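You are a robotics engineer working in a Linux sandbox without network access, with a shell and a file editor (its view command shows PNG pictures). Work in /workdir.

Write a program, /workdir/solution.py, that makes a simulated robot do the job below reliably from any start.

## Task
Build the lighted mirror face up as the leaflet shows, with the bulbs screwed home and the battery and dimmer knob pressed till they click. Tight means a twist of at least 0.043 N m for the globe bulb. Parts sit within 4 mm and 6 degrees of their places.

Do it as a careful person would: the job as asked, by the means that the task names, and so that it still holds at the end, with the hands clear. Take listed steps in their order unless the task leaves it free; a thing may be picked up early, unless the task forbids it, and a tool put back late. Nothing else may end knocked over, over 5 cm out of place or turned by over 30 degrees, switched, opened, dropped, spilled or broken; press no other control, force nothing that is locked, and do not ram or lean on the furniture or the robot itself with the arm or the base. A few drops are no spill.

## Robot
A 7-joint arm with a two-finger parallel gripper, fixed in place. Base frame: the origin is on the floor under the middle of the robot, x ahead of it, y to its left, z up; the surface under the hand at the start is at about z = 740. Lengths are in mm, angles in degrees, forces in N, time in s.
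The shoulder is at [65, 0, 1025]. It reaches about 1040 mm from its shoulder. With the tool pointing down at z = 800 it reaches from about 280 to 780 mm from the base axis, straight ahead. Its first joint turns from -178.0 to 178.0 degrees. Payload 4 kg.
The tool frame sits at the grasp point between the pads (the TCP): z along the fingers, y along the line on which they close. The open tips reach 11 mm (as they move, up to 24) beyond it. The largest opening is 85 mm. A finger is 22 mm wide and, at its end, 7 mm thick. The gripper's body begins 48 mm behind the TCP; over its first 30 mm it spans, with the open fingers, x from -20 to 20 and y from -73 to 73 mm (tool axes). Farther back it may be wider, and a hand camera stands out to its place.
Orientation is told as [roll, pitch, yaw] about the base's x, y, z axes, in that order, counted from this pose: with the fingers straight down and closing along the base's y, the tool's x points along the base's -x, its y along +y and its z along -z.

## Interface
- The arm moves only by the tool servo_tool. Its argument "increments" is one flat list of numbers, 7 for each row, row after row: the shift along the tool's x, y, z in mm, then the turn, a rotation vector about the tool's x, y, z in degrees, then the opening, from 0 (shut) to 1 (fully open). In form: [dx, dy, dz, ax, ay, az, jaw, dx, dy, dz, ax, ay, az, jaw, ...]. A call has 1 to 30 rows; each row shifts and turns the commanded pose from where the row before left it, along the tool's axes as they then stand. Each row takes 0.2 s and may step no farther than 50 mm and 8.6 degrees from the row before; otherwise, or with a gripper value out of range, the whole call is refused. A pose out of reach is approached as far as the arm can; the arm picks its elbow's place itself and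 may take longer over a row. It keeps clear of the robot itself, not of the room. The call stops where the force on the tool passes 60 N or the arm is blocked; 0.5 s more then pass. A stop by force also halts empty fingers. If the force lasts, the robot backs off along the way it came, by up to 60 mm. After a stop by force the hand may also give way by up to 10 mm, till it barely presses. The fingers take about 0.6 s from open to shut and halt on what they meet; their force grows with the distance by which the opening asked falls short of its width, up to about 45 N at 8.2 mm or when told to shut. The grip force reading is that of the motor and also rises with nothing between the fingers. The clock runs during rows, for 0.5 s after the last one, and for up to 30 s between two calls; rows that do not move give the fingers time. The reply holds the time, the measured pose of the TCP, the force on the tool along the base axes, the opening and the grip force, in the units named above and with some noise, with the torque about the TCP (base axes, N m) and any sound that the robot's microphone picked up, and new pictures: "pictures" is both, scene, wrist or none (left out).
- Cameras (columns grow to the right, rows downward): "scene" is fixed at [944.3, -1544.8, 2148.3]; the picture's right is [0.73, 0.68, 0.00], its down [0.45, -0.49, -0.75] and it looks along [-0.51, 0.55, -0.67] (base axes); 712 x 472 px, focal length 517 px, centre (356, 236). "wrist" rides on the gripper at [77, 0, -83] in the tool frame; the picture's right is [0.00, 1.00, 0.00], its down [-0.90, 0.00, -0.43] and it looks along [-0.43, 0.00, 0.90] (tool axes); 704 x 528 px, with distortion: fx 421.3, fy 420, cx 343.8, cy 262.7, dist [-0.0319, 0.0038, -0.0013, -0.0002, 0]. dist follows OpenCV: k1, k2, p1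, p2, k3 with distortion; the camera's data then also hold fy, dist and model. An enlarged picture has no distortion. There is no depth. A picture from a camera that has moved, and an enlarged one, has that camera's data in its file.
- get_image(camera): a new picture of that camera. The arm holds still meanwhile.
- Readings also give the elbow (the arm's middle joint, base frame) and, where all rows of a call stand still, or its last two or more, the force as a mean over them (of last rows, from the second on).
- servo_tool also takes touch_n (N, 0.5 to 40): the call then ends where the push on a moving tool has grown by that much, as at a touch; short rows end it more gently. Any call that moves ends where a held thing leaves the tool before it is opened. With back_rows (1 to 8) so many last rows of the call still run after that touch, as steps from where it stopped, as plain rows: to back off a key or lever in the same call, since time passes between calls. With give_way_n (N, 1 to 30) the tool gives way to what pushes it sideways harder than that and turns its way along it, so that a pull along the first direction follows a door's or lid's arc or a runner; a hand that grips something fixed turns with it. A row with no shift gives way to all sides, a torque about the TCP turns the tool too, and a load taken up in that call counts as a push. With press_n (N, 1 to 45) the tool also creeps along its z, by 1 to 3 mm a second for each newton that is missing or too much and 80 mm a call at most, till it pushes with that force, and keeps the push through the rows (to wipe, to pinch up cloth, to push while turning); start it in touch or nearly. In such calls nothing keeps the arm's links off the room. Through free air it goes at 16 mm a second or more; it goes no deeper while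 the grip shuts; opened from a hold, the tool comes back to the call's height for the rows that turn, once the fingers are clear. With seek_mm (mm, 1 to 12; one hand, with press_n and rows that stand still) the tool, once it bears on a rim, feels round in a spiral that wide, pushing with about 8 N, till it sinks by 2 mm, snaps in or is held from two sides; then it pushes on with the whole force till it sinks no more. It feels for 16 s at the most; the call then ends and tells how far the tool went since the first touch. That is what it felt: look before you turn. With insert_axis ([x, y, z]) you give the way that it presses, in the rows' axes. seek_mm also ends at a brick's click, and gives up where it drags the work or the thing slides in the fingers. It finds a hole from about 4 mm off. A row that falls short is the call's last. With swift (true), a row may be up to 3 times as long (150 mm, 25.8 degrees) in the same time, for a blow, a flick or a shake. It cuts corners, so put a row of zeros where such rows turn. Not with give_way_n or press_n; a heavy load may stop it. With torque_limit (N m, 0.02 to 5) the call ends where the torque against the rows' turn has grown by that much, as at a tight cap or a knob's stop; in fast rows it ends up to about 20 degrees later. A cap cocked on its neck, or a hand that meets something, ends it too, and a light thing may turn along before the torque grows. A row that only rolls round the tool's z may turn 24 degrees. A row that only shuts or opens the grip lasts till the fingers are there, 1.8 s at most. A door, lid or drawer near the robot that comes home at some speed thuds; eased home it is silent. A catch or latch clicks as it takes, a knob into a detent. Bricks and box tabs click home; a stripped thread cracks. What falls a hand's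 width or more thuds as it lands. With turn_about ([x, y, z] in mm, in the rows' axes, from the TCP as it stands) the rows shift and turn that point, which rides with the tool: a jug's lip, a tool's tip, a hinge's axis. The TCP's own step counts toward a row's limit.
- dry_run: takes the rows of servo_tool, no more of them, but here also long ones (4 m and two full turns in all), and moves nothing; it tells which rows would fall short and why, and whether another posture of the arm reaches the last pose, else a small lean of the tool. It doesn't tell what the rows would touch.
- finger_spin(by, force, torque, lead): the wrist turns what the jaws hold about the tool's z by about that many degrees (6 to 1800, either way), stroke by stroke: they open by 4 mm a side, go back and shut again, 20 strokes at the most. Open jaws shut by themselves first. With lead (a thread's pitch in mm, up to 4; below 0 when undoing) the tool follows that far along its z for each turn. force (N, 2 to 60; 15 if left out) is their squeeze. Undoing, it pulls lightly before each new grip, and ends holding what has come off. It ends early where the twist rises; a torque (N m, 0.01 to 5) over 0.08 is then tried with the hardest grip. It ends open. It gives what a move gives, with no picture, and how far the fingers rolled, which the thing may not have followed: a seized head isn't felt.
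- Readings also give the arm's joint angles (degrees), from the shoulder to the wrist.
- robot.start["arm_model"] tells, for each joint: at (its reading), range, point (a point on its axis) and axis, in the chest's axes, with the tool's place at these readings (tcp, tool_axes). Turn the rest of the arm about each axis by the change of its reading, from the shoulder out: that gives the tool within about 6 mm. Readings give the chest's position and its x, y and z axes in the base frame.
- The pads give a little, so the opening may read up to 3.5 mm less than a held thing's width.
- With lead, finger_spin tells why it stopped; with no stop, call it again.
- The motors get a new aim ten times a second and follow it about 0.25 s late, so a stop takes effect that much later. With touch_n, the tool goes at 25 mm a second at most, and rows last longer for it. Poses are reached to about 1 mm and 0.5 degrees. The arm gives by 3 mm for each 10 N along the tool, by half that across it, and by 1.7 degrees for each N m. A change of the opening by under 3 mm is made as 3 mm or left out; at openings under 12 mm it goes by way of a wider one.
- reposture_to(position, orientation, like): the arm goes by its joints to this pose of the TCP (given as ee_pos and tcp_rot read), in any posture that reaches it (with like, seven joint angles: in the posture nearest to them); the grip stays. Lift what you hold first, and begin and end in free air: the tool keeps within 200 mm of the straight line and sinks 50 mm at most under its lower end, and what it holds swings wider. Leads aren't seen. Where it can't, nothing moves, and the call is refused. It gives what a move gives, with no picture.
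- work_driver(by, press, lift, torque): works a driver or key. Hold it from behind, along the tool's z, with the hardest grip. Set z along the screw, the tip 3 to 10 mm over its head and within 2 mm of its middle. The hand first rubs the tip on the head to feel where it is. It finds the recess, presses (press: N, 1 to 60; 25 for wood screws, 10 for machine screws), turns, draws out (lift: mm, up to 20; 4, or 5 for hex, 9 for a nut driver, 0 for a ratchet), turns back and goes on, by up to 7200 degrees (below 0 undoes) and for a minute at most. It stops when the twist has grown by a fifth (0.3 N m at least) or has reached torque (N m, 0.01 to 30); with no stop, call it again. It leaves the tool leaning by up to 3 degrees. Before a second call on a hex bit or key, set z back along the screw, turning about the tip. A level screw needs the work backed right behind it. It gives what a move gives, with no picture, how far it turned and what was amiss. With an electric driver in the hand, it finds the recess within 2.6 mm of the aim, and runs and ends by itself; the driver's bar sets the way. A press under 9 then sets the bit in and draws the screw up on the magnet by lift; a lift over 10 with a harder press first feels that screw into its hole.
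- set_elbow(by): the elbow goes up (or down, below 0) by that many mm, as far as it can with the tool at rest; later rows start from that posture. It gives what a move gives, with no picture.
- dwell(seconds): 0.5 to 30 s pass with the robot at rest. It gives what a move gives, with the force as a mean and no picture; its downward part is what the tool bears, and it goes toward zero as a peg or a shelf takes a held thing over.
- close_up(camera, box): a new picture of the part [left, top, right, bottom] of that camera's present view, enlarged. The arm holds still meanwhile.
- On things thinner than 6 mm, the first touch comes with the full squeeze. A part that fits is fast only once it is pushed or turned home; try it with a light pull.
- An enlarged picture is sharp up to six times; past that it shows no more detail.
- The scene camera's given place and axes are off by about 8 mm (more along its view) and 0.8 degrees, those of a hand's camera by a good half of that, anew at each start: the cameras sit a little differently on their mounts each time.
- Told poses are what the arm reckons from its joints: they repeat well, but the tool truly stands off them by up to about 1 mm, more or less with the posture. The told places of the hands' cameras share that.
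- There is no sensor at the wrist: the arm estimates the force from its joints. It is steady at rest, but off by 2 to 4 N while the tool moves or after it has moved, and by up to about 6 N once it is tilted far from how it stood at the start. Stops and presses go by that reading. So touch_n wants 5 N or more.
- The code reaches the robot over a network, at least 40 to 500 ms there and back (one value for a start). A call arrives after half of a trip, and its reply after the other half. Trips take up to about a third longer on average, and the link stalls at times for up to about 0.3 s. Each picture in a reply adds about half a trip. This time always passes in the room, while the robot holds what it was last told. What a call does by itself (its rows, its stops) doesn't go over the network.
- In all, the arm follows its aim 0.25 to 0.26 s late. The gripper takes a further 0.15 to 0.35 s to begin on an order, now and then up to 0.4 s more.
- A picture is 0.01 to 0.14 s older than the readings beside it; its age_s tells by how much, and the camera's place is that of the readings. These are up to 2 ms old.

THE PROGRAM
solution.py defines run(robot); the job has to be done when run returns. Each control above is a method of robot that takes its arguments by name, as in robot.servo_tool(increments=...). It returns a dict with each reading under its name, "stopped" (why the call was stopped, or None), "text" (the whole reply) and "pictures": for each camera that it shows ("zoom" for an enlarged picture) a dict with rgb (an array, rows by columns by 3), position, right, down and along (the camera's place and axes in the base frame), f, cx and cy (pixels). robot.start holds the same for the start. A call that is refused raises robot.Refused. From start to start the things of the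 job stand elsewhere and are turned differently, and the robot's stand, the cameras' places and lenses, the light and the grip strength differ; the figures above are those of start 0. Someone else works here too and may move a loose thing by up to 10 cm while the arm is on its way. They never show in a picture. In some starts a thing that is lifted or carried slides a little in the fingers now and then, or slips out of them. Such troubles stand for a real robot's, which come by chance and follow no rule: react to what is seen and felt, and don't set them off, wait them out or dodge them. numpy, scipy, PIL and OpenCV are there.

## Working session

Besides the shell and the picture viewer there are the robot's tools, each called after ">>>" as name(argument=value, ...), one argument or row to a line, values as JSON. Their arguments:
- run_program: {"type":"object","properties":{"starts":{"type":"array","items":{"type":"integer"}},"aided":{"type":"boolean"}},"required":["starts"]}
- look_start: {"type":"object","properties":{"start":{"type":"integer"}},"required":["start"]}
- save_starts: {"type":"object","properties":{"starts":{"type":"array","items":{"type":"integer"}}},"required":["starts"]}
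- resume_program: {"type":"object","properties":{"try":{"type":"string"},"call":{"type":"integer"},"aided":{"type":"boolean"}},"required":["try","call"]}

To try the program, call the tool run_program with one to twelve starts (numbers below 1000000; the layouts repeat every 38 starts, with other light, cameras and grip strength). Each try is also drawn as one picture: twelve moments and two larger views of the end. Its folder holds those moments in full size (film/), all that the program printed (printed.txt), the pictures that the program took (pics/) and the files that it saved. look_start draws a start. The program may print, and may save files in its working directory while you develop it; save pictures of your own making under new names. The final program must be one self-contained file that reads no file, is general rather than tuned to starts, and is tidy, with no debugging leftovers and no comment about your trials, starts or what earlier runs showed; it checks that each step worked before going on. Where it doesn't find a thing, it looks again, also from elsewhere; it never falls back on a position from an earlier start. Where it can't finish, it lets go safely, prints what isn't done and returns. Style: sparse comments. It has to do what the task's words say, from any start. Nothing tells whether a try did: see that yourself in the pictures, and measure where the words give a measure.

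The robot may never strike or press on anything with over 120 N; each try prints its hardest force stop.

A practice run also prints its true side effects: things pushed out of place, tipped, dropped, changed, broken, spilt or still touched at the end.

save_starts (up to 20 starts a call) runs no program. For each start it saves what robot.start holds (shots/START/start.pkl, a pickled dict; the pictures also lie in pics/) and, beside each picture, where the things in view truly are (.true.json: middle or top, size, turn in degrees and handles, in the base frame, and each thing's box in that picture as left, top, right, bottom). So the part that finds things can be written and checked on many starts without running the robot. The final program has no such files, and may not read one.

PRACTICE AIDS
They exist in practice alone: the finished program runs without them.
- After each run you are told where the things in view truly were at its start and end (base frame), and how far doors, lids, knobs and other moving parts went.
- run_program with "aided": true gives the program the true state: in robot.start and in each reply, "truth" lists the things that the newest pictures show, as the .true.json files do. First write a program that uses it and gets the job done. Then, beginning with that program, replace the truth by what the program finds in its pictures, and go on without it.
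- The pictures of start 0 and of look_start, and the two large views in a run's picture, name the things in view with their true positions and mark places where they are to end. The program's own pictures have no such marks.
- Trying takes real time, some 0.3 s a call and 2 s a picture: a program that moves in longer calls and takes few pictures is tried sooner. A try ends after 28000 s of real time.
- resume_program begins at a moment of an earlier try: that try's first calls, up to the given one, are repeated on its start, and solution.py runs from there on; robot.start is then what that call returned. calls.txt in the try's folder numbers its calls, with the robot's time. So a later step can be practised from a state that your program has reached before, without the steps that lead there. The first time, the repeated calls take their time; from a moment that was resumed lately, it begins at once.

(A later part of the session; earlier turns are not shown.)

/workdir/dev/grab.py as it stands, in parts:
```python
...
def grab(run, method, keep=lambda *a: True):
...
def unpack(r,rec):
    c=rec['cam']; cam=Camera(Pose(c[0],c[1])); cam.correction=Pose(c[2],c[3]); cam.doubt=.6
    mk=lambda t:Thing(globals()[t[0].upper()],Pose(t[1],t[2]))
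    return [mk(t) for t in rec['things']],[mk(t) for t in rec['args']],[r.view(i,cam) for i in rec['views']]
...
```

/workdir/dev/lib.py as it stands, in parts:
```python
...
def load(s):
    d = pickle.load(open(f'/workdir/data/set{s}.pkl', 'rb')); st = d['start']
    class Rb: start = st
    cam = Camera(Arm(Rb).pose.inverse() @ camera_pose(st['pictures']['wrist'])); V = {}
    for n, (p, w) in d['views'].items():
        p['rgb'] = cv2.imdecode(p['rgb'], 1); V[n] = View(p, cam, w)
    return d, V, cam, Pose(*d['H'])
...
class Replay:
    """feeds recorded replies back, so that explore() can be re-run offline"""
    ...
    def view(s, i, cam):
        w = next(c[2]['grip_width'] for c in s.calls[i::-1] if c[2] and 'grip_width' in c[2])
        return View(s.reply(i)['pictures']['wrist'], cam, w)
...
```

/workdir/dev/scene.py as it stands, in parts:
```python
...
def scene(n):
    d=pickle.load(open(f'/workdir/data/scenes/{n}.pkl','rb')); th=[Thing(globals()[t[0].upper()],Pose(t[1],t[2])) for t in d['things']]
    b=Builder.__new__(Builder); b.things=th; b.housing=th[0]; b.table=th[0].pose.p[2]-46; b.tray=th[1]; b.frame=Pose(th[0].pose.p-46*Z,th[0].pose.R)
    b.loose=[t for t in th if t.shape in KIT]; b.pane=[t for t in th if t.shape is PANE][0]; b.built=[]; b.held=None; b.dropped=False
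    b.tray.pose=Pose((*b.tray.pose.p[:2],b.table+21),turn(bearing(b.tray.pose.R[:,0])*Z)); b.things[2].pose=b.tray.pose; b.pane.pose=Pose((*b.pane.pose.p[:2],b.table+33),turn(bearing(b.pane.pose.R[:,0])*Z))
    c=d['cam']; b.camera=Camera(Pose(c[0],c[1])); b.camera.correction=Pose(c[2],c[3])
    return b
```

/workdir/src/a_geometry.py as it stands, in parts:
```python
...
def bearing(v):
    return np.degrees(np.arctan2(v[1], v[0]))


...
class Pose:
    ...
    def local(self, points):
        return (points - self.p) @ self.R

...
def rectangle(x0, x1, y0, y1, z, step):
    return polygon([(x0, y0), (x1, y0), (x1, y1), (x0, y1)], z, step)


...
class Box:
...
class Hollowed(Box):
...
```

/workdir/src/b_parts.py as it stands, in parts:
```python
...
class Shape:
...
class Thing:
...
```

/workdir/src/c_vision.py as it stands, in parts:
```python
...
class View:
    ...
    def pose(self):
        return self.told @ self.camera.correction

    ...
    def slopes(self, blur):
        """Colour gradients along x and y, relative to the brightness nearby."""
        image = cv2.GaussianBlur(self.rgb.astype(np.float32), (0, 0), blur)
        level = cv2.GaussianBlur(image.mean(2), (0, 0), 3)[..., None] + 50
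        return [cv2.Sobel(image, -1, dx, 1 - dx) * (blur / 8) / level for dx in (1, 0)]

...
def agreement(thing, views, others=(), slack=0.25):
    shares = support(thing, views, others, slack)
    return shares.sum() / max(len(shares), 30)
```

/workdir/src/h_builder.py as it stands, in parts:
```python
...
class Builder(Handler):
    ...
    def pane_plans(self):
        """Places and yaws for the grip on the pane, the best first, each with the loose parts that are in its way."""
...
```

View /tmp/a.png

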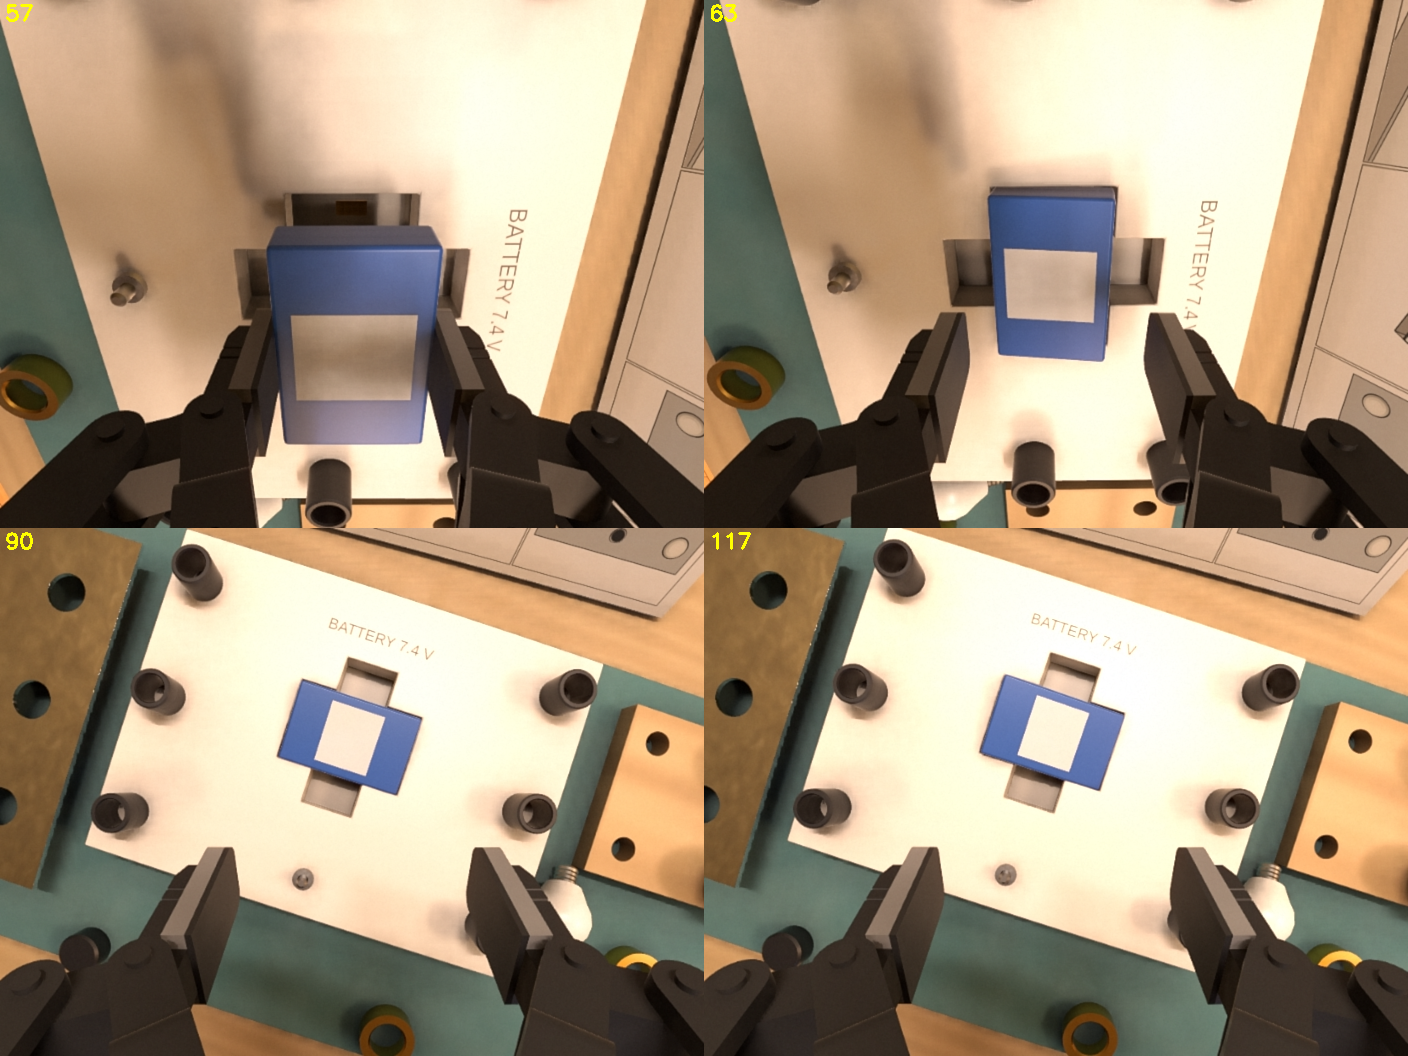

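```bash
cd /workdir && for d in runs/030_start* runs/026_start* runs/025_start*; do echo "-- $d"; awk '/== the battery/{f=1} /== the pane/{f=0} f' $d/log.txt | grep -v "pick\|gripped\|in hand\|track\|level\|=====" | head -24 | cut -c1-120 | awk '/pressed/{printf "%s|", $0; next} {print}' | sed 's/\[[0-9]*\]    pressed//g' | cut -c1-420; done
```

```text
-- runs/030_start0
[50] entry [-0.09  0.13 -0.27]
[51] lowered [ 0.01 -0.27  0.73] False [0.7, -3.9, 0.5]
[54] in seat battery@[ 0 11 48] t2/1 err[ 0.5  0.5 -0.8] yaw-0.1 0.89 0.89 [ 0.05  0.19 12.3 ]
[58] touched [ 0.5   0.24 -0.07]
 [ 0.6   0.44 -0.77] [-0.5, -3.8, 7.8]| [ 0.4   0.24 -1.67] [-1.5, -4.4, 11.0]| [ 0.7   0.84 -6.37] [-0.2, -0.8, 9.7]| [ 0.6   0.84 -6.37] [-0.1, -1.2, 11.8]| [ 0.6   0.84 -6.37] [-0.6, -2.3, 14.6]| [ 0.7   0.84 -6.37] [-0.9, -2.8, 16.1]| [ 0.7   0.84 -6.47] [-1.1, -3.4, 17.7]| [ 0.8   0.84 -6.77] [-1.6, -4.7, 20.0]| [ 0.8   0.84 -6.77] [-2.1, -5.2, 22.0]| [ 0.9   0.74 -7.27] [-2.6, -6.7, 24.7]| [ 0.9   0.74 -7.27] [
 [  1.1    1.94 -11.97] [-0.9, -7.7, 26.7]|[76] in seat battery@[ 0 11 37] t1/0 err[0.9 0.2 0.5] yaw0.1 0.83 0.83 [-0.18  1.03  0.56]
-- runs/030_start2
[62] entry [ 0.27 -0.06  0.04]
[63] lowered [ 0.17 -0.26 -0.06] False [1.3, -1.0, 1.0]
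[66] in seat battery@[ 1  9 48] t4/9 err[-0.4 -0.2 -0.1] yaw-0.6 0.76 0.76 [ 0.37 -1.07 11.95]
[70] touched [ 0.01 -0.61 -0.44]
 [ 0.41 -0.11 -1.34] [0.3, -0.9, 9.0]| [ 0.51 -0.41 -2.44] [-0.7, -2.1, 11.6]| [ 0.21 -0.41 -6.84] [-0.5, -0.2, 10.7]| [ 0.21 -0.31 -6.84] [-0.7, -0.7, 12.5]| [ 0.21 -0.31 -6.94] [-1.3, -1.9, 15.3]| [ 0.31 -0.31 -7.14] [-1.4, -2.1, 16.6]| [ 0.51 -0.31 -7.44] [-1.9, -2.7, 18.1]| [ 0.71 -0.21 -7.74] [-2.3, -3.6, 19.9]| [ 0.71 -0.11 -7.74] [-3.0, -4.6, 23.0]| [ 0.81 -0.01 -8.14] [-3.2, -5.1, 24.2]| [ 0.81  0.09 -8.14] [
 [  1.01   0.89 -12.14] [-2.3, -1.8, 20.5]|[85] in seat battery@[ 0 10 36] t0/0 err[-2.   0.2  0.1] yaw-0.0 0.92 0.92 [-0.38  0.22  0.12]
-- runs/030_start20
[50] entry [ 0.83 -0.38  0.32]
[51] lowered [-0.17  1.02  0.42] False [0.5, 0.4, 2.3]
[54] in seat battery@[-1  9 48] t4/11 err[-0.5  0.8 -1.5] yaw0.2 0.69 0.69 [-1.11 -1.12 11.55]
[58] touched [ 0.31  0.51 -0.14]
 [ 0.41  0.51 -1.24] [-1.4, -1.9, 11.4]| [ 0.41  1.01 -5.84] [-1.1, -1.1, 8.9]| [ 0.41  0.91 -6.14] [-1.5, -2.2, 14.9]| [ 0.51  0.91 -6.34] [-1.8, -2.7, 16.7]| [ 0.81  0.81 -6.54] [-2.2, -3.1, 18.7]| [ 0.81  0.81 -6.74] [-2.6, -3.6, 20.6]| [ 0.91  0.71 -7.04] [-3.0, -4.2, 22.8]| [ 1.11  0.61 -7.64] [-3.2, -4.9, 25.7]| [ 1.21  0.51 -8.04] [-3.9, -5.7, 27.6]| [ 1.21  0.51 -8.04] [-4.2, -6.0, 30.3]|[69] HEARD ['heard: s
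 [  0.71   1.31 -11.64] [-2.9, -4.0, 25.9]|[72] in seat battery@[ 0 11 35] t1/0 err[ 0.3  0.4 -1.1] yaw0.2 0.92 0.92 [-0.32  0.58 -1.01]
-- runs/030_start22
[53] entry [ 0.37 -0.51  0.16]
[54] lowered [ 0.87 -0.31 -0.54] False [-0.1, -3.7, 2.8]
[57] in seat battery@[ 0 10 48] t1/0 err[1.3 0.3 0.4] yaw-0.0 0.92 0.92 [ 0.22  0.56 12.42]
[61] touched [-0.02 -0.19 -0.82]
 [-0.02  0.21 -5.62] [-0.6, -1.6, 4.2]| [ 0.08  0.31 -6.32] [-1.6, -3.3, 8.6]| [-0.22  0.21 -7.02] [-2.6, -4.6, 13.3]| [-0.22  0.31 -7.42] [-2.5, -3.6, 15.5]| [-0.52  0.51 -8.12] [-2.9, -3.4, 16.7]| [-0.52  0.51 -8.22] [-3.5, -4.2, 19.3]|[68] HEARD ['heard: snap']
 [  0.28   0.31 -12.32] [-3.1, -3.7, 14.1]| [  0.18   0.31 -12.32] [-2.4, -4.0, 15.2]| [  0.28   0.31 -12.32] [-3.2, -4.9, 19.0]| [  0.28   0.31 -12.32] [-3.6, -5.3, 20.9]|[74] in seat battery@[ 0 10 36] t1/0 err[ 0.2 -0.7 -0.2] yaw-0.1 0.93 0.93 [ 0.17  0.53 -0.13]
-- runs/030_start24
[59] entry [0.93 0.11 0.76]
[60] lowered [0.33 0.11 0.16] False [2.0, 0.1, -0.6]
[63] in seat battery@[ 1  9 48] t3/7 err[ 0.3 -0.2  0.2] yaw-0.4 0.87 0.87 [ 0.37 -1.07 12.2 ]
[67] touched [-0.16  0.1  -0.77]
 [-0.36  0.1  -1.77] [-0.3, -0.6, 3.4]| [-0.26  0.3  -2.27] [-1.3, -3.5, 6.1]| [-0.46  0.2  -5.97] [0.0, -1.4, 6.4]| [-0.46  0.2  -6.07] [-0.4, -2.3, 8.5]| [-0.46  0.3  -6.07] [-0.6, -2.6, 9.8]| [-0.46  0.3  -6.07] [-1.0, -3.7, 12.1]| [-0.46  0.3  -6.07] [-1.3, -4.3, 13.5]| [-0.36  0.4  -6.17] [-1.8, -5.4, 16.1]| [-0.36  0.4  -6.17] [-2.1, -5.8, 17.1]| [-0.36  0.5  -6.17] [-2.5, -6.9, 19.5]| [-0.36  0.5  -6.17] [-1.7
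[90] in seat battery@[ 0  9 45] t0/8 err[-0.8 -0.9  2.9] yaw0.3 0.87 0.87 [ 0.05 -0.87  8.88]
[94] touched [ 0.24 -0.2  -3.26]
-- runs/030_start33
[50] entry [-0.88  0.5  -1.07]
[51] lowered [0.02 0.   0.33] False [-0.3, -0.2, 0.4]
[54] in seat battery@[ 1  9 48] t4/9 err[ 0.2  0.1 -0.6] yaw-0.4 0.7 0.7 [ 0.36 -1.28 12.4 ]
[58] touched [ 0.23  0.29 -1.59]
 [ 0.23  0.89 -2.99] [-2.1, -1.0, 10.6]| [-0.17  1.09 -7.29] [-1.5, -0.5, 8.8]| [-0.17  1.19 -7.39] [-2.5, -1.9, 13.1]| [-0.07  1.19 -7.39] [-3.0, -2.7, 15.9]| [-0.07  1.29 -7.69] [-3.6, -2.7, 17.2]| [-0.07  1.39 -7.79] [-4.2, -3.4, 19.3]| [ 0.23  1.39 -8.19] [-4.5, -3.6, 20.8]| [ 0.23  1.49 -8.39] [-5.0, -4.4, 22.1]| [ 0.33  1.49 -8.39] [-5.9, -4.7, 25.4]| [ 0.33  1.59 -8.39] [-6.0, -6.1, 27.0]|[69] HEARD ['heard: s
 [  1.73   2.19 -12.59] [-3.3, -3.3, 23.9]|[72] in seat battery@[ 0 12 37] t1/0 err[0.5 0.4 1. ] yaw-0.1 0.84 0.84 [-0.38  1.32  1.09]
-- runs/030_start36
[50] entry [ 0.62 -0.48 -0.07]
[51] lowered [0.02 0.22 3.53] True [0.0, 1.5, -0.5]
[52] STOPPED stopped in row 10: it sank and bears again, or is held from two sides; the commanded pose is now the measur
[52] SOUGHT [ 0.42 -0.78 -6.87] stopped in row 10: it sank and bears again, or is held from two sides; the commanded pos
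[55] in seat battery@[ 0 11 42] t1/0 err[ 0.7  0.7 -0.3] yaw-0.2 0.87 0.87 [-0.01  0.38  5.8 ]
[59] touched [ 0.75  0.68 -0.48]
 [ 0.95  0.88 -0.68] [-1.8, -2.7, 9.5]| [ 1.25  0.98 -1.28] [-2.9, -4.0, 13.7]| [ 1.45  0.98 -1.58] [-3.5, -4.8, 16.2]| [ 1.25  0.98 -1.98] [-3.4, -5.6, 17.1]| [ 1.35  0.78 -2.38] [-2.5, -4.9, 18.2]|[65] STOPPED stopped in row 1: the force on the tool passed its limit at 60 N (the readings are from after the stop); th
[65] HEARD ['heard: snap']
 [ 1.25  1.18 -6.08] [-0.2, 0.5, 0.0]|[68] in seat battery@[ 0 10 35] t0/0 err[-0.5 -0.5 -1.1] yaw0.0 0.91 0.91 [-0.01  0.07 -1.  ]
-- runs/030_start7
[71] entry [-0.46 -0.52 -0.4 ]
[72] lowered [0.24 0.08 0.4 ] False [-0.5, 0.3, 2.0]
[75] in seat battery@[ 0 11 49] t0/1 err[-0.2 -0.2  1.1] yaw0.0 0.94 0.94 [ 0.51  0.49 13.2 ]
[79] touched [-0.62 -0.39 -1.39]
 [-0.92 -0.19 -2.29] [-0.8, -1.2, 7.7]| [-0.82 -0.09 -3.29] [-2.2, -3.5, 11.8]| [-0.32  0.31 -7.79] [-2.5, -0.6, 8.8]| [-0.22  0.41 -7.79] [-3.9, -1.8, 11.1]| [-0.22  0.41 -7.79] [-4.5, -2.8, 14.2]| [-0.22  0.51 -7.79] [-5.0, -3.4, 16.4]| [-0.12  0.51 -7.89] [-5.6, -4.0, 19.4]| [-0.12  0.51 -7.99] [-5.9, -4.8, 21.3]| [-0.02  0.51 -8.29] [-4.2, -3.8, 21.4]| [-0.02  0.21 -8.49] [-5.0, -5.0, 24.9]| [-0.02  0.31 -8.89] [
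 [  0.88   0.61 -13.09] [-4.4, -4.2, 27.1]|[96] in seat battery@[ 0 12 38] t1/0 err[0.4 0.8 1.5] yaw0.2 0.83 0.83 [0.19 1.64 1.53]
-- runs/026_start2
[62] entry [-0.36  0.55 -0.4 ]
[63] lowered [ 0.44 -0.15  0.7 ] False [-0.2, -0.2, -1.2]
[66] in seat battery@[ 1 12 49] t3/6 err[-1.   0.5 -0. ] yaw0.7 0.83 0.83 [-0.04  0.96 13.02]
[70] touched [ 0.46 -0.29 -1.61]
 [ 0.26  0.01 -2.61] [0.1, -0.5, 7.6]| [ 0.06 -0.19 -7.91] [0.8, 1.7, 5.8]| [ 0.16 -0.19 -7.91] [-0.7, -0.1, 9.9]| [ 0.26 -0.19 -8.11] [-1.1, -1.1, 12.8]| [ 0.36 -0.19 -8.31] [-0.7, -0.9, 13.9]| [ 0.46 -0.19 -8.41] [-1.8, -2.2, 15.9]| [ 0.16 -0.09 -8.51] [-1.8, -2.6, 18.2]| [ 0.16  0.01 -8.81] [-2.0, -3.2, 19.4]| [ 0.16  0.11 -8.81] [-2.4, -4.0, 21.3]| [ 0.56  0.21 -9.31] [-3.1, -4.8, 23.7]| [ 0.66  0.21 -9.41] [-3.5
[82] HEARD ['heard: snap']
 [  0.46  -0.19 -12.91] [0.9, 0.3, -0.1]|[85] in seat battery@[ 0 11 35] t1/0 err[-1.9 -0.1 -0.7] yaw0.1 0.92 0.92 [-0.23 -0.12 -0.61]
-- runs/026_start22
[53] entry [-0.34  0.65  0.13]
[54] lowered [ 0.86 -0.65  0.83] False [-1.4, -1.4, -0.9]
[57] in seat battery@[ 0 10 49] t2/3 err[ 1.2  0.2 -0.2] yaw-0.1 0.91 0.91 [ 0.3   0.65 12.83]
[61] touched [ 0.38 -0.96 -1.83]
 [ 0.78 -0.76 -6.23] [-1.7, -0.6, 5.6]| [ 0.88 -0.86 -7.23] [-2.6, -0.9, 9.0]| [ 1.28 -1.06 -8.33] [-3.0, -1.7, 13.2]| [ 1.38 -1.06 -8.73] [-3.4, -2.9, 15.5]| [ 1.38 -0.96 -8.73] [-3.7, -3.2, 17.3]|[67] HEARD ['heard: snap']
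 [  0.78  -0.36 -12.63] [-0.6, -3.6, 12.8]| [  0.88  -0.36 -12.73] [-0.7, -3.9, 14.6]| [  0.88  -0.26 -12.73] [-1.4, -4.8, 18.3]| [  0.88  -0.26 -12.73] [-1.7, -5.3, 20.3]|[73] in seat battery@[-1 11 37] t1/0 err[1.4 0.1 0.7] yaw0.0 0.86 0.86 [-0.18  1.39  0.7 ]
-- runs/026_start33
[50] entry [ 0.17 -0.01  1.08]
[51] lowered [ 0.47 -0.11 -0.32] False [-0.5, -1.3, 1.3]
[54] in seat battery@[ 0 11 48] t1/0 err[ 0.2 -0.4  0.2] yaw-0.1 0.92 0.92 [-0.1   0.36 12.24]
[58] touched [ 0.52 -0.04 -0.53]
 [ 0.52 -0.44 -1.43] [-3.9, -1.6, 8.0]| [ 0.62 -0.14 -2.63] [-5.1, -2.8, 12.2]| [ 0.92  0.86 -7.43] [-2.7, -0.1, 7.0]| [ 1.02  0.86 -7.43] [-3.4, -0.3, 9.8]| [ 1.02  0.86 -7.43] [-4.0, -0.8, 11.1]| [ 1.02  0.86 -7.53] [-4.6, -1.7, 14.1]| [ 1.02  0.96 -7.53] [-5.1, -2.2, 15.9]| [ 1.12  0.96 -7.53] [-5.9, -3.1, 19.0]| [ 1.12  1.06 -7.73] [-6.0, -3.5, 20.4]| [ 1.32  1.06 -8.03] [-6.4, -4.6, 23.3]| [ 1.42  1.06 -8.03] [-
 [  2.52   2.16 -12.73] [-4.6, -3.0, 25.6]|[76] in seat battery@[ 0 11 36] t0/0 err[ 0.1 -0.  -0.1] yaw-0.1 0.9 0.9 [-0.38  0.62 -0.09]
-- runs/026_start36
[50] entry [-0.    0.51  0.36]
[51] lowered [0.5  0.31 4.66] True [-1.8, 0.5, 1.0]
[52] STOPPED stopped in row 10: it sank and bears again, or is held from two sides; the commanded pose is now the measur
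[52] SOUGHT [ 0.4  -0.89 -6.44] stopped in row 10: it sank and bears again, or is held from two sides; the commanded pos
[55] in seat battery@[ 0 10 42] t1/0 err[ 0.4  0.6 -0. ] yaw-0.3 0.9 0.9 [0.05 0.03 6.01]
[59] touched [ 0.72  0.43 -0.79]
 [ 0.62  0.53 -1.29] [-2.5, -2.0, 12.1]| [ 0.62  0.73 -2.19] [-3.2, -4.0, 16.2]|[62] HEARD ['heard: snap']
 [ 1.22  1.23 -6.49] [-1.7, -0.2, 13.7]| [ 1.22  1.33 -6.49] [-3.1, -2.0, 16.6]| [ 1.32  1.33 -6.49] [-3.4, -2.4, 18.0]| [ 1.32  1.43 -6.49] [-4.1, -3.5, 20.7]|[68] in seat battery@[ 0 12 37] t1/0 err[-0.   0.6  1. ] yaw0.0 0.82 0.82 [-0.34  1.18  1.06]
-- runs/025_start1
```

```bash
cd /workdir && cat > /tmp/g5.py <<'EOF'
import pickle,cv2,numpy as np
ims=[]
for run,calls in (('030_start24',(9,12,55)),('030_start36',(6,9,46))):
    st,C=pickle.load(open(f'/workdir/runs/{run}/calls.pkl','rb'))
    for a in calls:
        i=a-1
        while not (C[i][2] and C[i][2].get('pictures')): i-=1
        p=C[i][2]['pictures']['wrist']; im=cv2.imdecode(p['rgb'],1)[:,:,::-1].copy()
        T=[t for t in C[i][2]['truth'] if 'housing' in t['name']][0]
        c=np.array(T['centre'])+[7,7,0]; d=c-p['position']; z=d@p['along']; u=int(p['cx']+p['f']*(d@p['right'])/z); v=int(p['cy']+p['f']*(d@p['down'])/z); r=int(55*p['f']/z)
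        im=cv2.copyMakeBorder(im,300,300,300,300,0)[v+300-r:v+300+r,u+300-r:u+300+r]
        ims.append(cv2.resize(im,(520,520),interpolation=cv2.INTER_CUBIC))
cv2.imwrite('/tmp/a.png',np.vstack([np.hstack(ims[:3]),np.hstack(ims[3:])]))
EOF
python /tmp/g5.py
```

```text
(no output)
```

View /tmp/a.png

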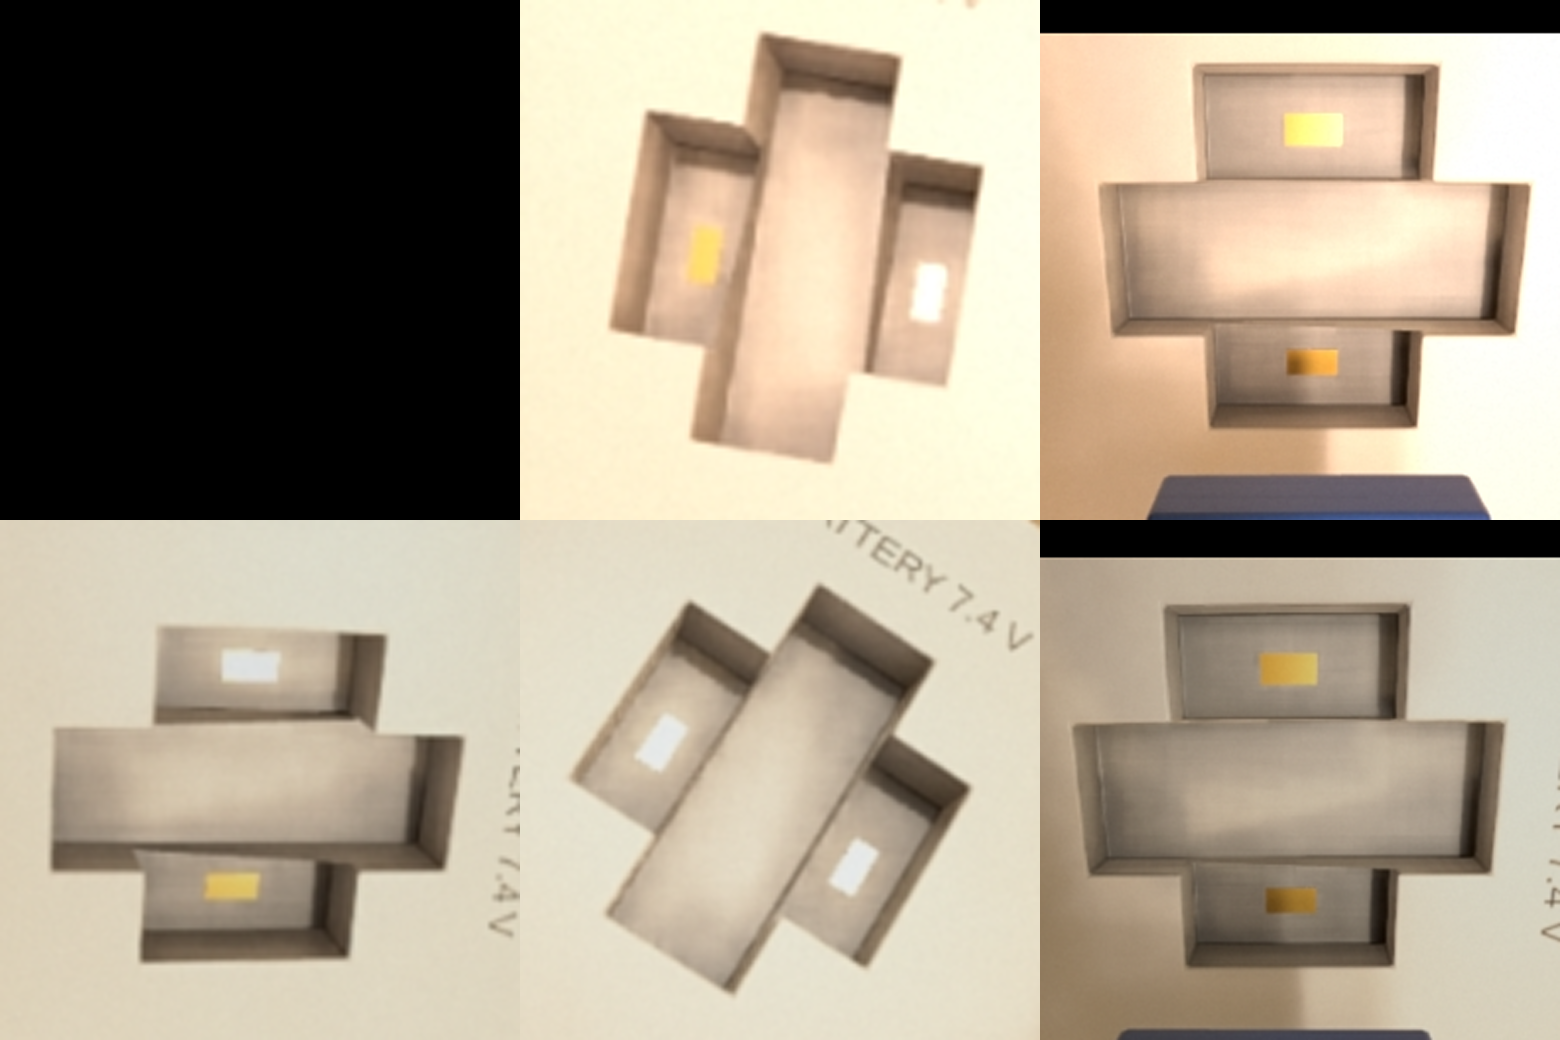

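```bash
cd /workdir && cat > /tmp/g6.py <<'EOF'
__name__='x'; exec(open('/workdir/dev/grab.py').read())
for run in ('030_start0','030_start33'):
    r=Replay(run); REC=pickle.load(open(f'data/grab_{run}_track.pkl','rb'))
    th,args,vs=unpack(r,REC[0]); h=th[0]
    idx=[i for i in range(16) if r.calls[i][0]=='get_image']
    vs=vs+[r.view(i,vs[0].camera) for i in idx]
    for name,box in (('slot',(-15,15,-33,53)),('pocket',(-36,36,-13.5,33.5))):
        out=[]
        for z in range(-34,-7,2):
            body=Hollowed(Box(-125,125,-95,95,-40,0),Box(-36,36,-13.5,33.5,min(z,-18) if name=='pocket' else -18,9),Box(-15,15,-33,53,z-.5 if name=='slot' else -30,9))
            t=Thing(Shape('s',100,[body],[rectangle(box[0]+.3,box[1]-.3,box[2]+.3,box[3]-.3,z+.1,2)]),h.pose)
            out.append((z,round(agreement(t,vs),2)))
        print(run,name,out)
EOF
python /tmp/g6.py | sed 's/np.float64//g; s/np.float32//g'
```

```text
030_start0 slot [(-34, (0.3)), (-32, (0.31)), (-30, (0.33)), (-28, (0.35)), (-26, (0.36)), (-24, (0.36)), (-22, (0.42)), (-20, (0.57)), (-18, (0.58)), (-16, (0.48)), (-14, (0.43)), (-12, (0.46)), (-10, (0.49)), (-8, (0.46))]
030_start0 pocket [(-34, (0.2)), (-32, (0.22)), (-30, (0.25)), (-28, (0.24)), (-26, (0.19)), (-24, (0.18)), (-22, (0.24)), (-20, (0.34)), (-18, (0.38)), (-16, (0.3)), (-14, (0.24)), (-12, (0.26)), (-10, (0.28)), (-8, (0.23))]
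030_start33 slot [(-34, (0.24)), (-32, (0.24)), (-30, (0.24)), (-28, (0.28)), (-26, (0.34)), (-24, (0.36)), (-22, (0.41)), (-20, (0.52)), (-18, (0.54)), (-16, (0.48)), (-14, (0.42)), (-12, (0.43)), (-10, (0.44)), (-8, (0.4))]
030_start33 pocket [(-34, (0.13)), (-32, (0.16)), (-30, (0.2)), (-28, (0.23)), (-26, (0.2)), (-24, (0.18)), (-22, (0.25)), (-20, (0.34)), (-18, (0.36)), (-16, (0.3)), (-14, (0.25)), (-12, (0.21)), (-10, (0.18)), (-8, (0.15))]
```

```bash
cd /workdir && cut -c1-200 runs/030_start20/log.txt | sed -n '/== the pane/,$p' | head -40; python - <<'EOF'
import pickle,collections
st,C=pickle.load(open('/workdir/runs/030_start20/calls.pkl','rb'))
c=collections.Counter()
for i,x in enumerate(C):
    if x[0]=='dry_run' and x[2] and 'every row is in reach' not in x[2]['text']:
        c[x[2]['text'][:330]]+=1
        if sum(c.values())<10: print(i+1,len(x[1]['increments'])//7,x[3][-4:-1],x[2]['text'][:400])
print(len(c))
EOF
```

```text
[72] ===== the pane 107.4
[72] shift bulb@[153 138  20] t67/68 err[1.4 0.5 1. ]
[77] inspected bulb@[153 137  18] t69/68 err[ 0.8  0.8 -1.4]
[83] pane pane@[-295  -26   33] t0/0 err[0.3 0.2 0.5] yaw-0.2 0.81 [-294.93  -26.41  -15.89]
[219] TROUBLE fit_pane no way to take the pane
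[220] shift bulb@[153 137  18] t69/68 err[ 0.8  0.8 -1.4]
[225] inspected bulb@[153 137  18] t68/68 err[ 0.7  0.9 -0.8]
[226] drag [110.     0.23  -0.03] 10.0
[229] cupped [ 0.53 -0.24  1.26] None [1.0, -0.8, 5.0]
[230] dragged [-0.29 -1.36  6.07] None [0.7, 0.5, 0.8]
[237] found bulb@[184 140  18] t79/160 err[-3.4  3.4 -9.1]
[237] TROUBLE fit_pane the bulb is not where it was
[238] shift bulb@[184 140  18] t79/160 err[-3.4  3.4 -9.1]
[243] inspected bulb@[184 139  19] t57/160 err[ -4.7  -2.6 -11.1]
[246] pick bulb@[184 140  19] t54/160 err[ -4.3  -2.3 -11.5] 0.68 moved [ 0.24  0.   -0.03] lean 68.0 jaw 52.6 roll 5.3 ease 85.71
[249] gripped 37.6 [ 0.69  0.   16.31]
[253] in hand bulb@[ 147 -107   99] t70/150 err[-0.   8.7 -8.6] [0.6 0.4] change [ 0.98 -0.09 -0.47] [ 0.14  1.62 -0.09]
[262] inspected bulb@[ 219 -145   25] t69/70 err[ 0.6 -0.1 -0. ]
[268] pane pane@[-295  -27   33] t0/0 err[-0.1  0.1  0.5] yaw-0.2 0.78 [-295.15  -26.73  -15.89]
[404] TROUBLE fit_pane no way to take the pane
[411] pane pane@[-295  -27   33] t0/0 err[0.1 0.1 0.5] yaw-0.1 0.8 [-294.97  -26.6   -15.88]
[547] TROUBLE fit_pane no way to take the pane
[554] pane pane@[-294  -27   33] t0/0 err[ 0.2 -0.1  0.5] yaw-0.1 0.76 [-294.83  -26.67  -15.88]
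[690] TROUBLE fit_pane no way to take the pane
[697] pane pane@[-295  -27   33] t0/0 err[0.1 0.2 0.5] yaw-0.1 0.79 [-295.04  -26.59  -15.89]
[833] TROUBLE fit_pane no way to take the pane
[840] pane pane@[-295  -27   33] t0/0 err[ 0.1 -0.1  0.5] yaw-0.2 0.8 [-294.9   -26.74  -15.89]
[976] TROUBLE fit_pane no way to take the pane
[983] pane pane@[-295  -26   33] t0/0 err[0.2 0.2 0.5] yaw-0.1 0.79 [-294.92  -26.47  -15.89]
[1119] TROUBLE fit_pane no way to take the pane
[1120] real time 935.18 cpu 106.65
84 17 ['fit_pane', 'hang_pane', 'route'] would fall short: row 12, 13, 14 (row 12: the arm would meet the robot's body; short by 55.0 mm and 2.0 degrees; another posture of the arm reaches the last pose)
85 16 ['fit_pane', 'hang_pane', 'route'] would fall short: row 6, 7, 8, 9, 10, 11, 12, 13, 14, 15, 16 (row 6: the arm would meet the robot's body; short by 16.0 mm and 23.0 degrees; another posture of the arm reaches the last pose)
86 17 ['fit_pane', 'hang_pane', 'route'] would fall short: row 11, 12, 13, 14 (row 11: the arm would meet the robot's body; short by 3.0 mm and 3.0 degrees; another posture of the arm reaches the last pose)
87 16 ['fit_pane', 'hang_pane', 'route'] would fall short: row 6, 7, 8, 9, 10, 11, 12, 13, 14, 15, 16 (row 6: the arm would meet the robot's body; short by 27.0 mm and 18.0 degrees; another posture of the arm reaches the last pose)
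88 17 ['fit_pane', 'hang_pane', 'route'] would fall short: row 12, 13, 14 (row 12: the arm would meet the robot's body; short by 55.0 mm and 2.0 degrees; another posture of the arm reaches the last pose)
89 16 ['fit_pane', 'hang_pane', 'route'] would fall short: row 6, 7, 8, 9, 10, 11, 12, 13, 14, 15, 16 (row 6: the arm would meet the robot's body; short by 38.0 mm and 15.0 degrees; another posture of the arm reaches the last pose)
90 17 ['fit_pane', 'hang_pane', 'route'] would fall short: row 12, 13, 14 (row 12: the arm would meet the robot's body; short by 55.0 mm and 2.0 degrees; another posture of the arm reaches the last pose)
91 16 ['fit_pane', 'hang_pane', 'route'] would fall short: row 6, 7, 8, 9, 10, 11, 12, 13, 14, 15, 16 (row 6: the arm would meet the robot's body; short by 42.0 mm and 11.0 degrees; another posture of the arm reaches the last pose)
92 17 ['fit_pane', 'hang_pane', 'route'] would fall short: row 11, 12 (row 11: the arm would meet the robot's body; short by 4.0 mm and 3.0 degrees; another posture of the arm reaches the last pose)
244
```

```bash
cd /workdir && cat > /tmp/g7.py <<'EOF'
exec(open('/workdir/dev/scene.py').read())
rows=[]
for n in range(38):
    b=scene(n); o=b.frame.local(np.array([0,0,740.]))
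    pl=b.pane_plans()
    rows.append((o[1],n,o[0],b.housing.pose.p[:2].round(),round(bearing(b.housing.pose.R[:,0])),len(pl),[(x,y,len(bl)) for x,y,bl in pl[:4]]))
for r in sorted(rows): print(r[1],'base u,v',round(r[2]),round(r[0]),*r[3:])
EOF
python /tmp/g7.py; python - <<'EOF'
import pickle,collections
st,C=pickle.load(open('/workdir/runs/030_start20/calls.pkl','rb'))
for i in range(268,404,8): print(i+1,len(C[i][1]['increments'])//7,C[i][2]['text'][:170])
print(st['arm_model']); print(C[266][2]['joint angles'])
EOF
```

```text
24 base u,v 179 -717 [387. 629.] -46 14 [(-30, 15, 0), (-30, 10, 0), (-15, 15, 0), (-45, 15, 0)]
26 base u,v 149 -716 [400. 613.] -45 19 [(-30, 15, 0), (-30, 10, 0), (-30, 20, 0), (-45, 15, 0)]
13 base u,v -1 -715 [505. 506.] -45 28 [(-30, 15, 0), (-30, 10, 0), (-30, 20, 0), (-45, 15, 0)]
5 base u,v 164 -675 [360. 595.] -45 19 [(-30, 15, 0), (-30, 10, 0), (-30, 20, 0), (-45, 15, 0)]
25 base u,v 31 -673 [459. 493.] -46 28 [(-30, 15, 0), (-30, 10, 0), (-30, 20, 0), (-45, 15, 0)]
11 base u,v 96 -666 [400. 542.] -45 28 [(-30, 15, 0), (-30, 10, 0), (-30, 20, 0), (-45, 15, 0)]
6 base u,v 99 -666 [401. 542.] -45 28 [(-30, 15, 0), (-30, 10, 0), (-30, 20, 0), (-45, 15, 0)]
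34 base u,v 0 -666 [471. 471.] -45 26 [(-30, 15, 0), (-30, 20, 0), (-45, 15, 0), (-30, 25, 0)]
16 base u,v 199 -666 [328. 613.] -45 14 [(-30, 15, 0), (-30, 10, 0), (-15, 15, 0), (-45, 10, 0)]
10 base u,v 101 -666 [400. 542.] -45 28 [(-30, 15, 0), (-30, 10, 0), (-30, 20, 0), (-45, 15, 0)]
4 base u,v 51 -666 [435. 506.] -45 28 [(-30, 15, 0), (-30, 10, 0), (-30, 20, 0), (-45, 15, 0)]
27 base u,v 73 -666 [420. 522.] -45 28 [(-30, 15, 0), (-30, 10, 0), (-30, 20, 0), (-45, 15, 0)]
21 base u,v 201 -666 [329. 612.] -45 14 [(-30, 15, 0), (-30, 10, 0), (-15, 15, 0), (-45, 10, 0)]
18 base u,v -2 -666 [471. 471.] -45 26 [(-30, 15, 0), (-30, 20, 0), (-45, 15, 0), (-30, 25, 0)]
23 base u,v 1 -665 [470. 471.] -45 26 [(-30, 15, 0), (-30, 20, 0), (-45, 15, 0), (-30, 25, 0)]
36 base u,v 115 -663 [398. 543.] -46 27 [(-30, 15, 0), (-30, 10, 0), (-30, 20, 0), (-45, 15, 0)]
14 base u,v 109 -622 [365. 515.] -45 28 [(-30, 15, 0), (-30, 10, 0), (-30, 20, 0), (-45, 15, 0)]
30 base u,v 148 -616 [329. 541.] -45 24 [(-30, 15, 0), (-30, 10, 0), (-30, 20, 0), (-45, 15, 0)]
33 base u,v 51 -616 [400. 471.] -45 26 [(-30, 15, 0), (-30, 20, 0), (-45, 15, 0), (-30, 25, 0)]
29 base u,v -1 -616 [436. 435.] -45 19 [(-30, 25, 0), (-45, 20, 0), (-30, 30, 0), (-45, 25, 0)]
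8 base u,v 149 -616 [330. 541.] -45 24 [(-30, 15, 0), (-30, 10, 0), (-30, 20, 0), (-45, 15, 0)]
19 base u,v 0 -616 [436. 436.] -45 19 [(-30, 25, 0), (-45, 20, 0), (-30, 30, 0), (-45, 25, 0)]
9 base u,v 104 -615 [365. 507.] -45 28 [(-30, 15, 0), (-30, 10, 0), (-30, 20, 0), (-45, 15, 0)]
2 base u,v 104 -615 [364. 507.] -45 28 [(-30, 15, 0), (-30, 10, 0), (-30, 20, 0), (-45, 15, 0)]
0 base u,v 148 -614 [329. 540.] -45 24 [(-30, 15, 0), (-30, 10, 0), (-30, 20, 0), (-45, 15, 0)]
7 base u,v 56 -608 [382. 476.] -44 26 [(-30, 15, 0), (-30, 20, 0), (-45, 15, 0), (-30, 25, 0)]
28 base u,v 199 -567 [260. 542.] -45 19 [(-30, 15, 0), (-30, 10, 0), (-30, 20, 0), (-45, 15, 0)]
12 base u,v 51 -566 [365. 435.] -45 20 [(-30, 20, 0), (-30, 25, 0), (-45, 20, 0), (-30, 30, 0)]
3 base u,v 50 -566 [365. 435.] -45 19 [(-30, 20, 0), (-30, 25, 0), (-45, 20, 0), (-30, 30, 0)]
15 base u,v 200 -565 [258. 541.] -45 19 [(-30, 15, 0), (-30, 10, 0), (-30, 20, 0), (-45, 15, 0)]
37 base u,v 47 -565 [364. 435.] -45 19 [(-30, 20, 0), (-30, 25, 0), (-45, 20, 0), (-30, 30, 0)]
1 base u,v 103 -564 [329. 470.] -45 27 [(-30, 15, 0), (-30, 20, 0), (-45, 15, 0), (-15, 15, 0)]
17 base u,v 58 -551 [353. 427.] -46 19 [(-30, 20, 0), (-30, 25, 0), (-45, 20, 0), (-30, 30, 0)]
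22 base u,v -1 -517 [366. 365.] -45 9 [(-45, 30, 0), (-30, 36, 0), (-60, 30, 0), (-15, 36, 0)]
31 base u,v 99 -516 [295. 435.] -45 24 [(-30, 20, 0), (-45, 15, 0), (-30, 15, 0), (-30, 25, 0)]
32 base u,v 150 -516 [259. 471.] -45 26 [(-30, 15, 0), (-30, 10, 0), (-30, 20, 0), (-45, 15, 0)]
20 base u,v 50 -516 [330. 400.] -45 17 [(-30, 25, 0), (-30, 30, 0), (-45, 25, 0), (-60, 20, 0)]
35 base u,v 130 -514 [283. 448.] -46 27 [(-30, 15, 0), (-30, 20, 0), (-45, 15, 0), (-15, 15, 0)]
269 17 would fall short: row 12, 13, 14 (row 12: the arm would meet the robot's body; short by 49.0 mm and 3.0 degrees; another posture of the arm reaches the last pose)
277 17 would fall short: row 11, 12 (row 11: the arm would meet the robot's body; short by 7.0 mm and 5.0 degrees; another posture of the arm reaches the last pose)
285 17 would fall short: row 11, 12 (row 11: the arm would meet the robot's body; short by 3.0 mm and 3.0 degrees; another posture of the arm reaches the last pose)
293 17 would fall short: row 12, 13, 14 (row 12: the arm would meet the robot's body; short by 46.0 mm and 3.0 degrees; another posture of the arm reaches the last pose)
301 17 would fall short: row 12, 13, 14, 15, 16, 17 (row 12: the arm would meet the robot's body; short by 35.0 mm and 1.0 degrees; no clear posture reaches the last pose from h
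309 17 would fall short: row 11, 12, 13 (row 11: the arm would meet the robot's body; short by 7.0 mm and 6.0 degrees; another posture of the arm reaches the last pose)
317 17 would fall short: row 12 (row 12: the arm would meet the robot's body; short by 58.0 mm and 4.0 degrees; another posture of the arm reaches the last pose)
325 17 would fall short: row 11, 12 (row 11: the arm would meet the robot's body; short by 6.0 mm and 5.0 degrees; another posture of the arm reaches the last pose)
333 17 would fall short: row 12, 13, 14, 15, 16, 17 (row 12: the arm would meet the robot's body; short by 26.0 mm and 1.0 degrees; another posture of the arm reaches the last p
341 17 would fall short: row 8, 9, 11, 12, 13 (row 8: the arm would meet the robot's body; short by 3.0 mm and 5.0 degrees; another posture of the arm reaches the last pose)
349 17 would fall short: row 8, 9, 11, 12, 13 (row 8: the arm would meet the robot's body; short by 7.0 mm and 10.0 degrees; another posture of the arm reaches the last pose)
357 17 would fall short: row 11, 12 (row 11: the arm would meet the robot's body; short by 6.0 mm and 5.0 degrees; another posture of the arm reaches the last pose)
365 17 would fall short: row 12, 13, 14 (row 12: the arm would meet the robot's body; short by 29.0 mm and 1.0 degrees; another posture of the arm reaches the last pose)
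373 17 would fall short: row 11, 12 (row 11: the arm would meet the robot's body; short by 4.0 mm and 3.0 degrees; another posture of the arm reaches the last pose)
381 17 would fall short: row 12, 13, 14, 15, 16, 17 (row 12: the arm would meet the robot's body; short by 7.0 mm and 0.0 degrees; no clear posture reaches the last pose from he
389 17 would fall short: row 11, 12, 13, 14, 15, 16, 17 (row 11: the arm would meet the robot's body; short by 5.0 mm and 3.0 degrees; no clear posture reaches the last pose fro
397 17 would fall short: row 13, 14, 15, 16, 17 (row 13: the arm would meet the robot's body; short by 51.0 mm and 0.0 degrees; no clear posture reaches the last pose from here;
{'at': [122.36, -49.73, 75.79, 93.2, 48.41, 98.65, 135.9], 'range': [[-175.0, 175.0], [-126.0, 126.0], [-175.0, 175.0], [2.0, 145.0], [-175.0, 175.0], [-117.0, 117.0], [-175.0, 175.0]], 'point': [[60.0, 0.0, -128.4], [64.5, 2.9, 0.0], [155.8, -129.3, 136.0], [238.3, -262.3, 276.7], [382.8, -116.4, 312.9], [457.9, -43.4, 328.9], [457.8, -43.2, 161.4]], 'axis': [[0.0, 0.0, 1.0], [-0.8447, -0.5353, 0.0], [-0.4084, 0.6445, -0.6464], [-0.5427, 0.398, 0.7396], [-0.71, -0.6879, -0.1509], [-0.6959, 0.7182, 0.0005], [0.0, -0.0007, 1.0]], 'slides': [False, False, False, False, False, False, False], 'tcp': [457.8, -43.1, 19.4], 'tool_axes': [[-1.0, 0.0001, 0.0], [0.0001, 1.0, 0.0007], [0.0, 0.0007, -1.0]]}
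[84.1, 20.1, -8.7, 105.7, 7.0, 29.6, 13.4]
```

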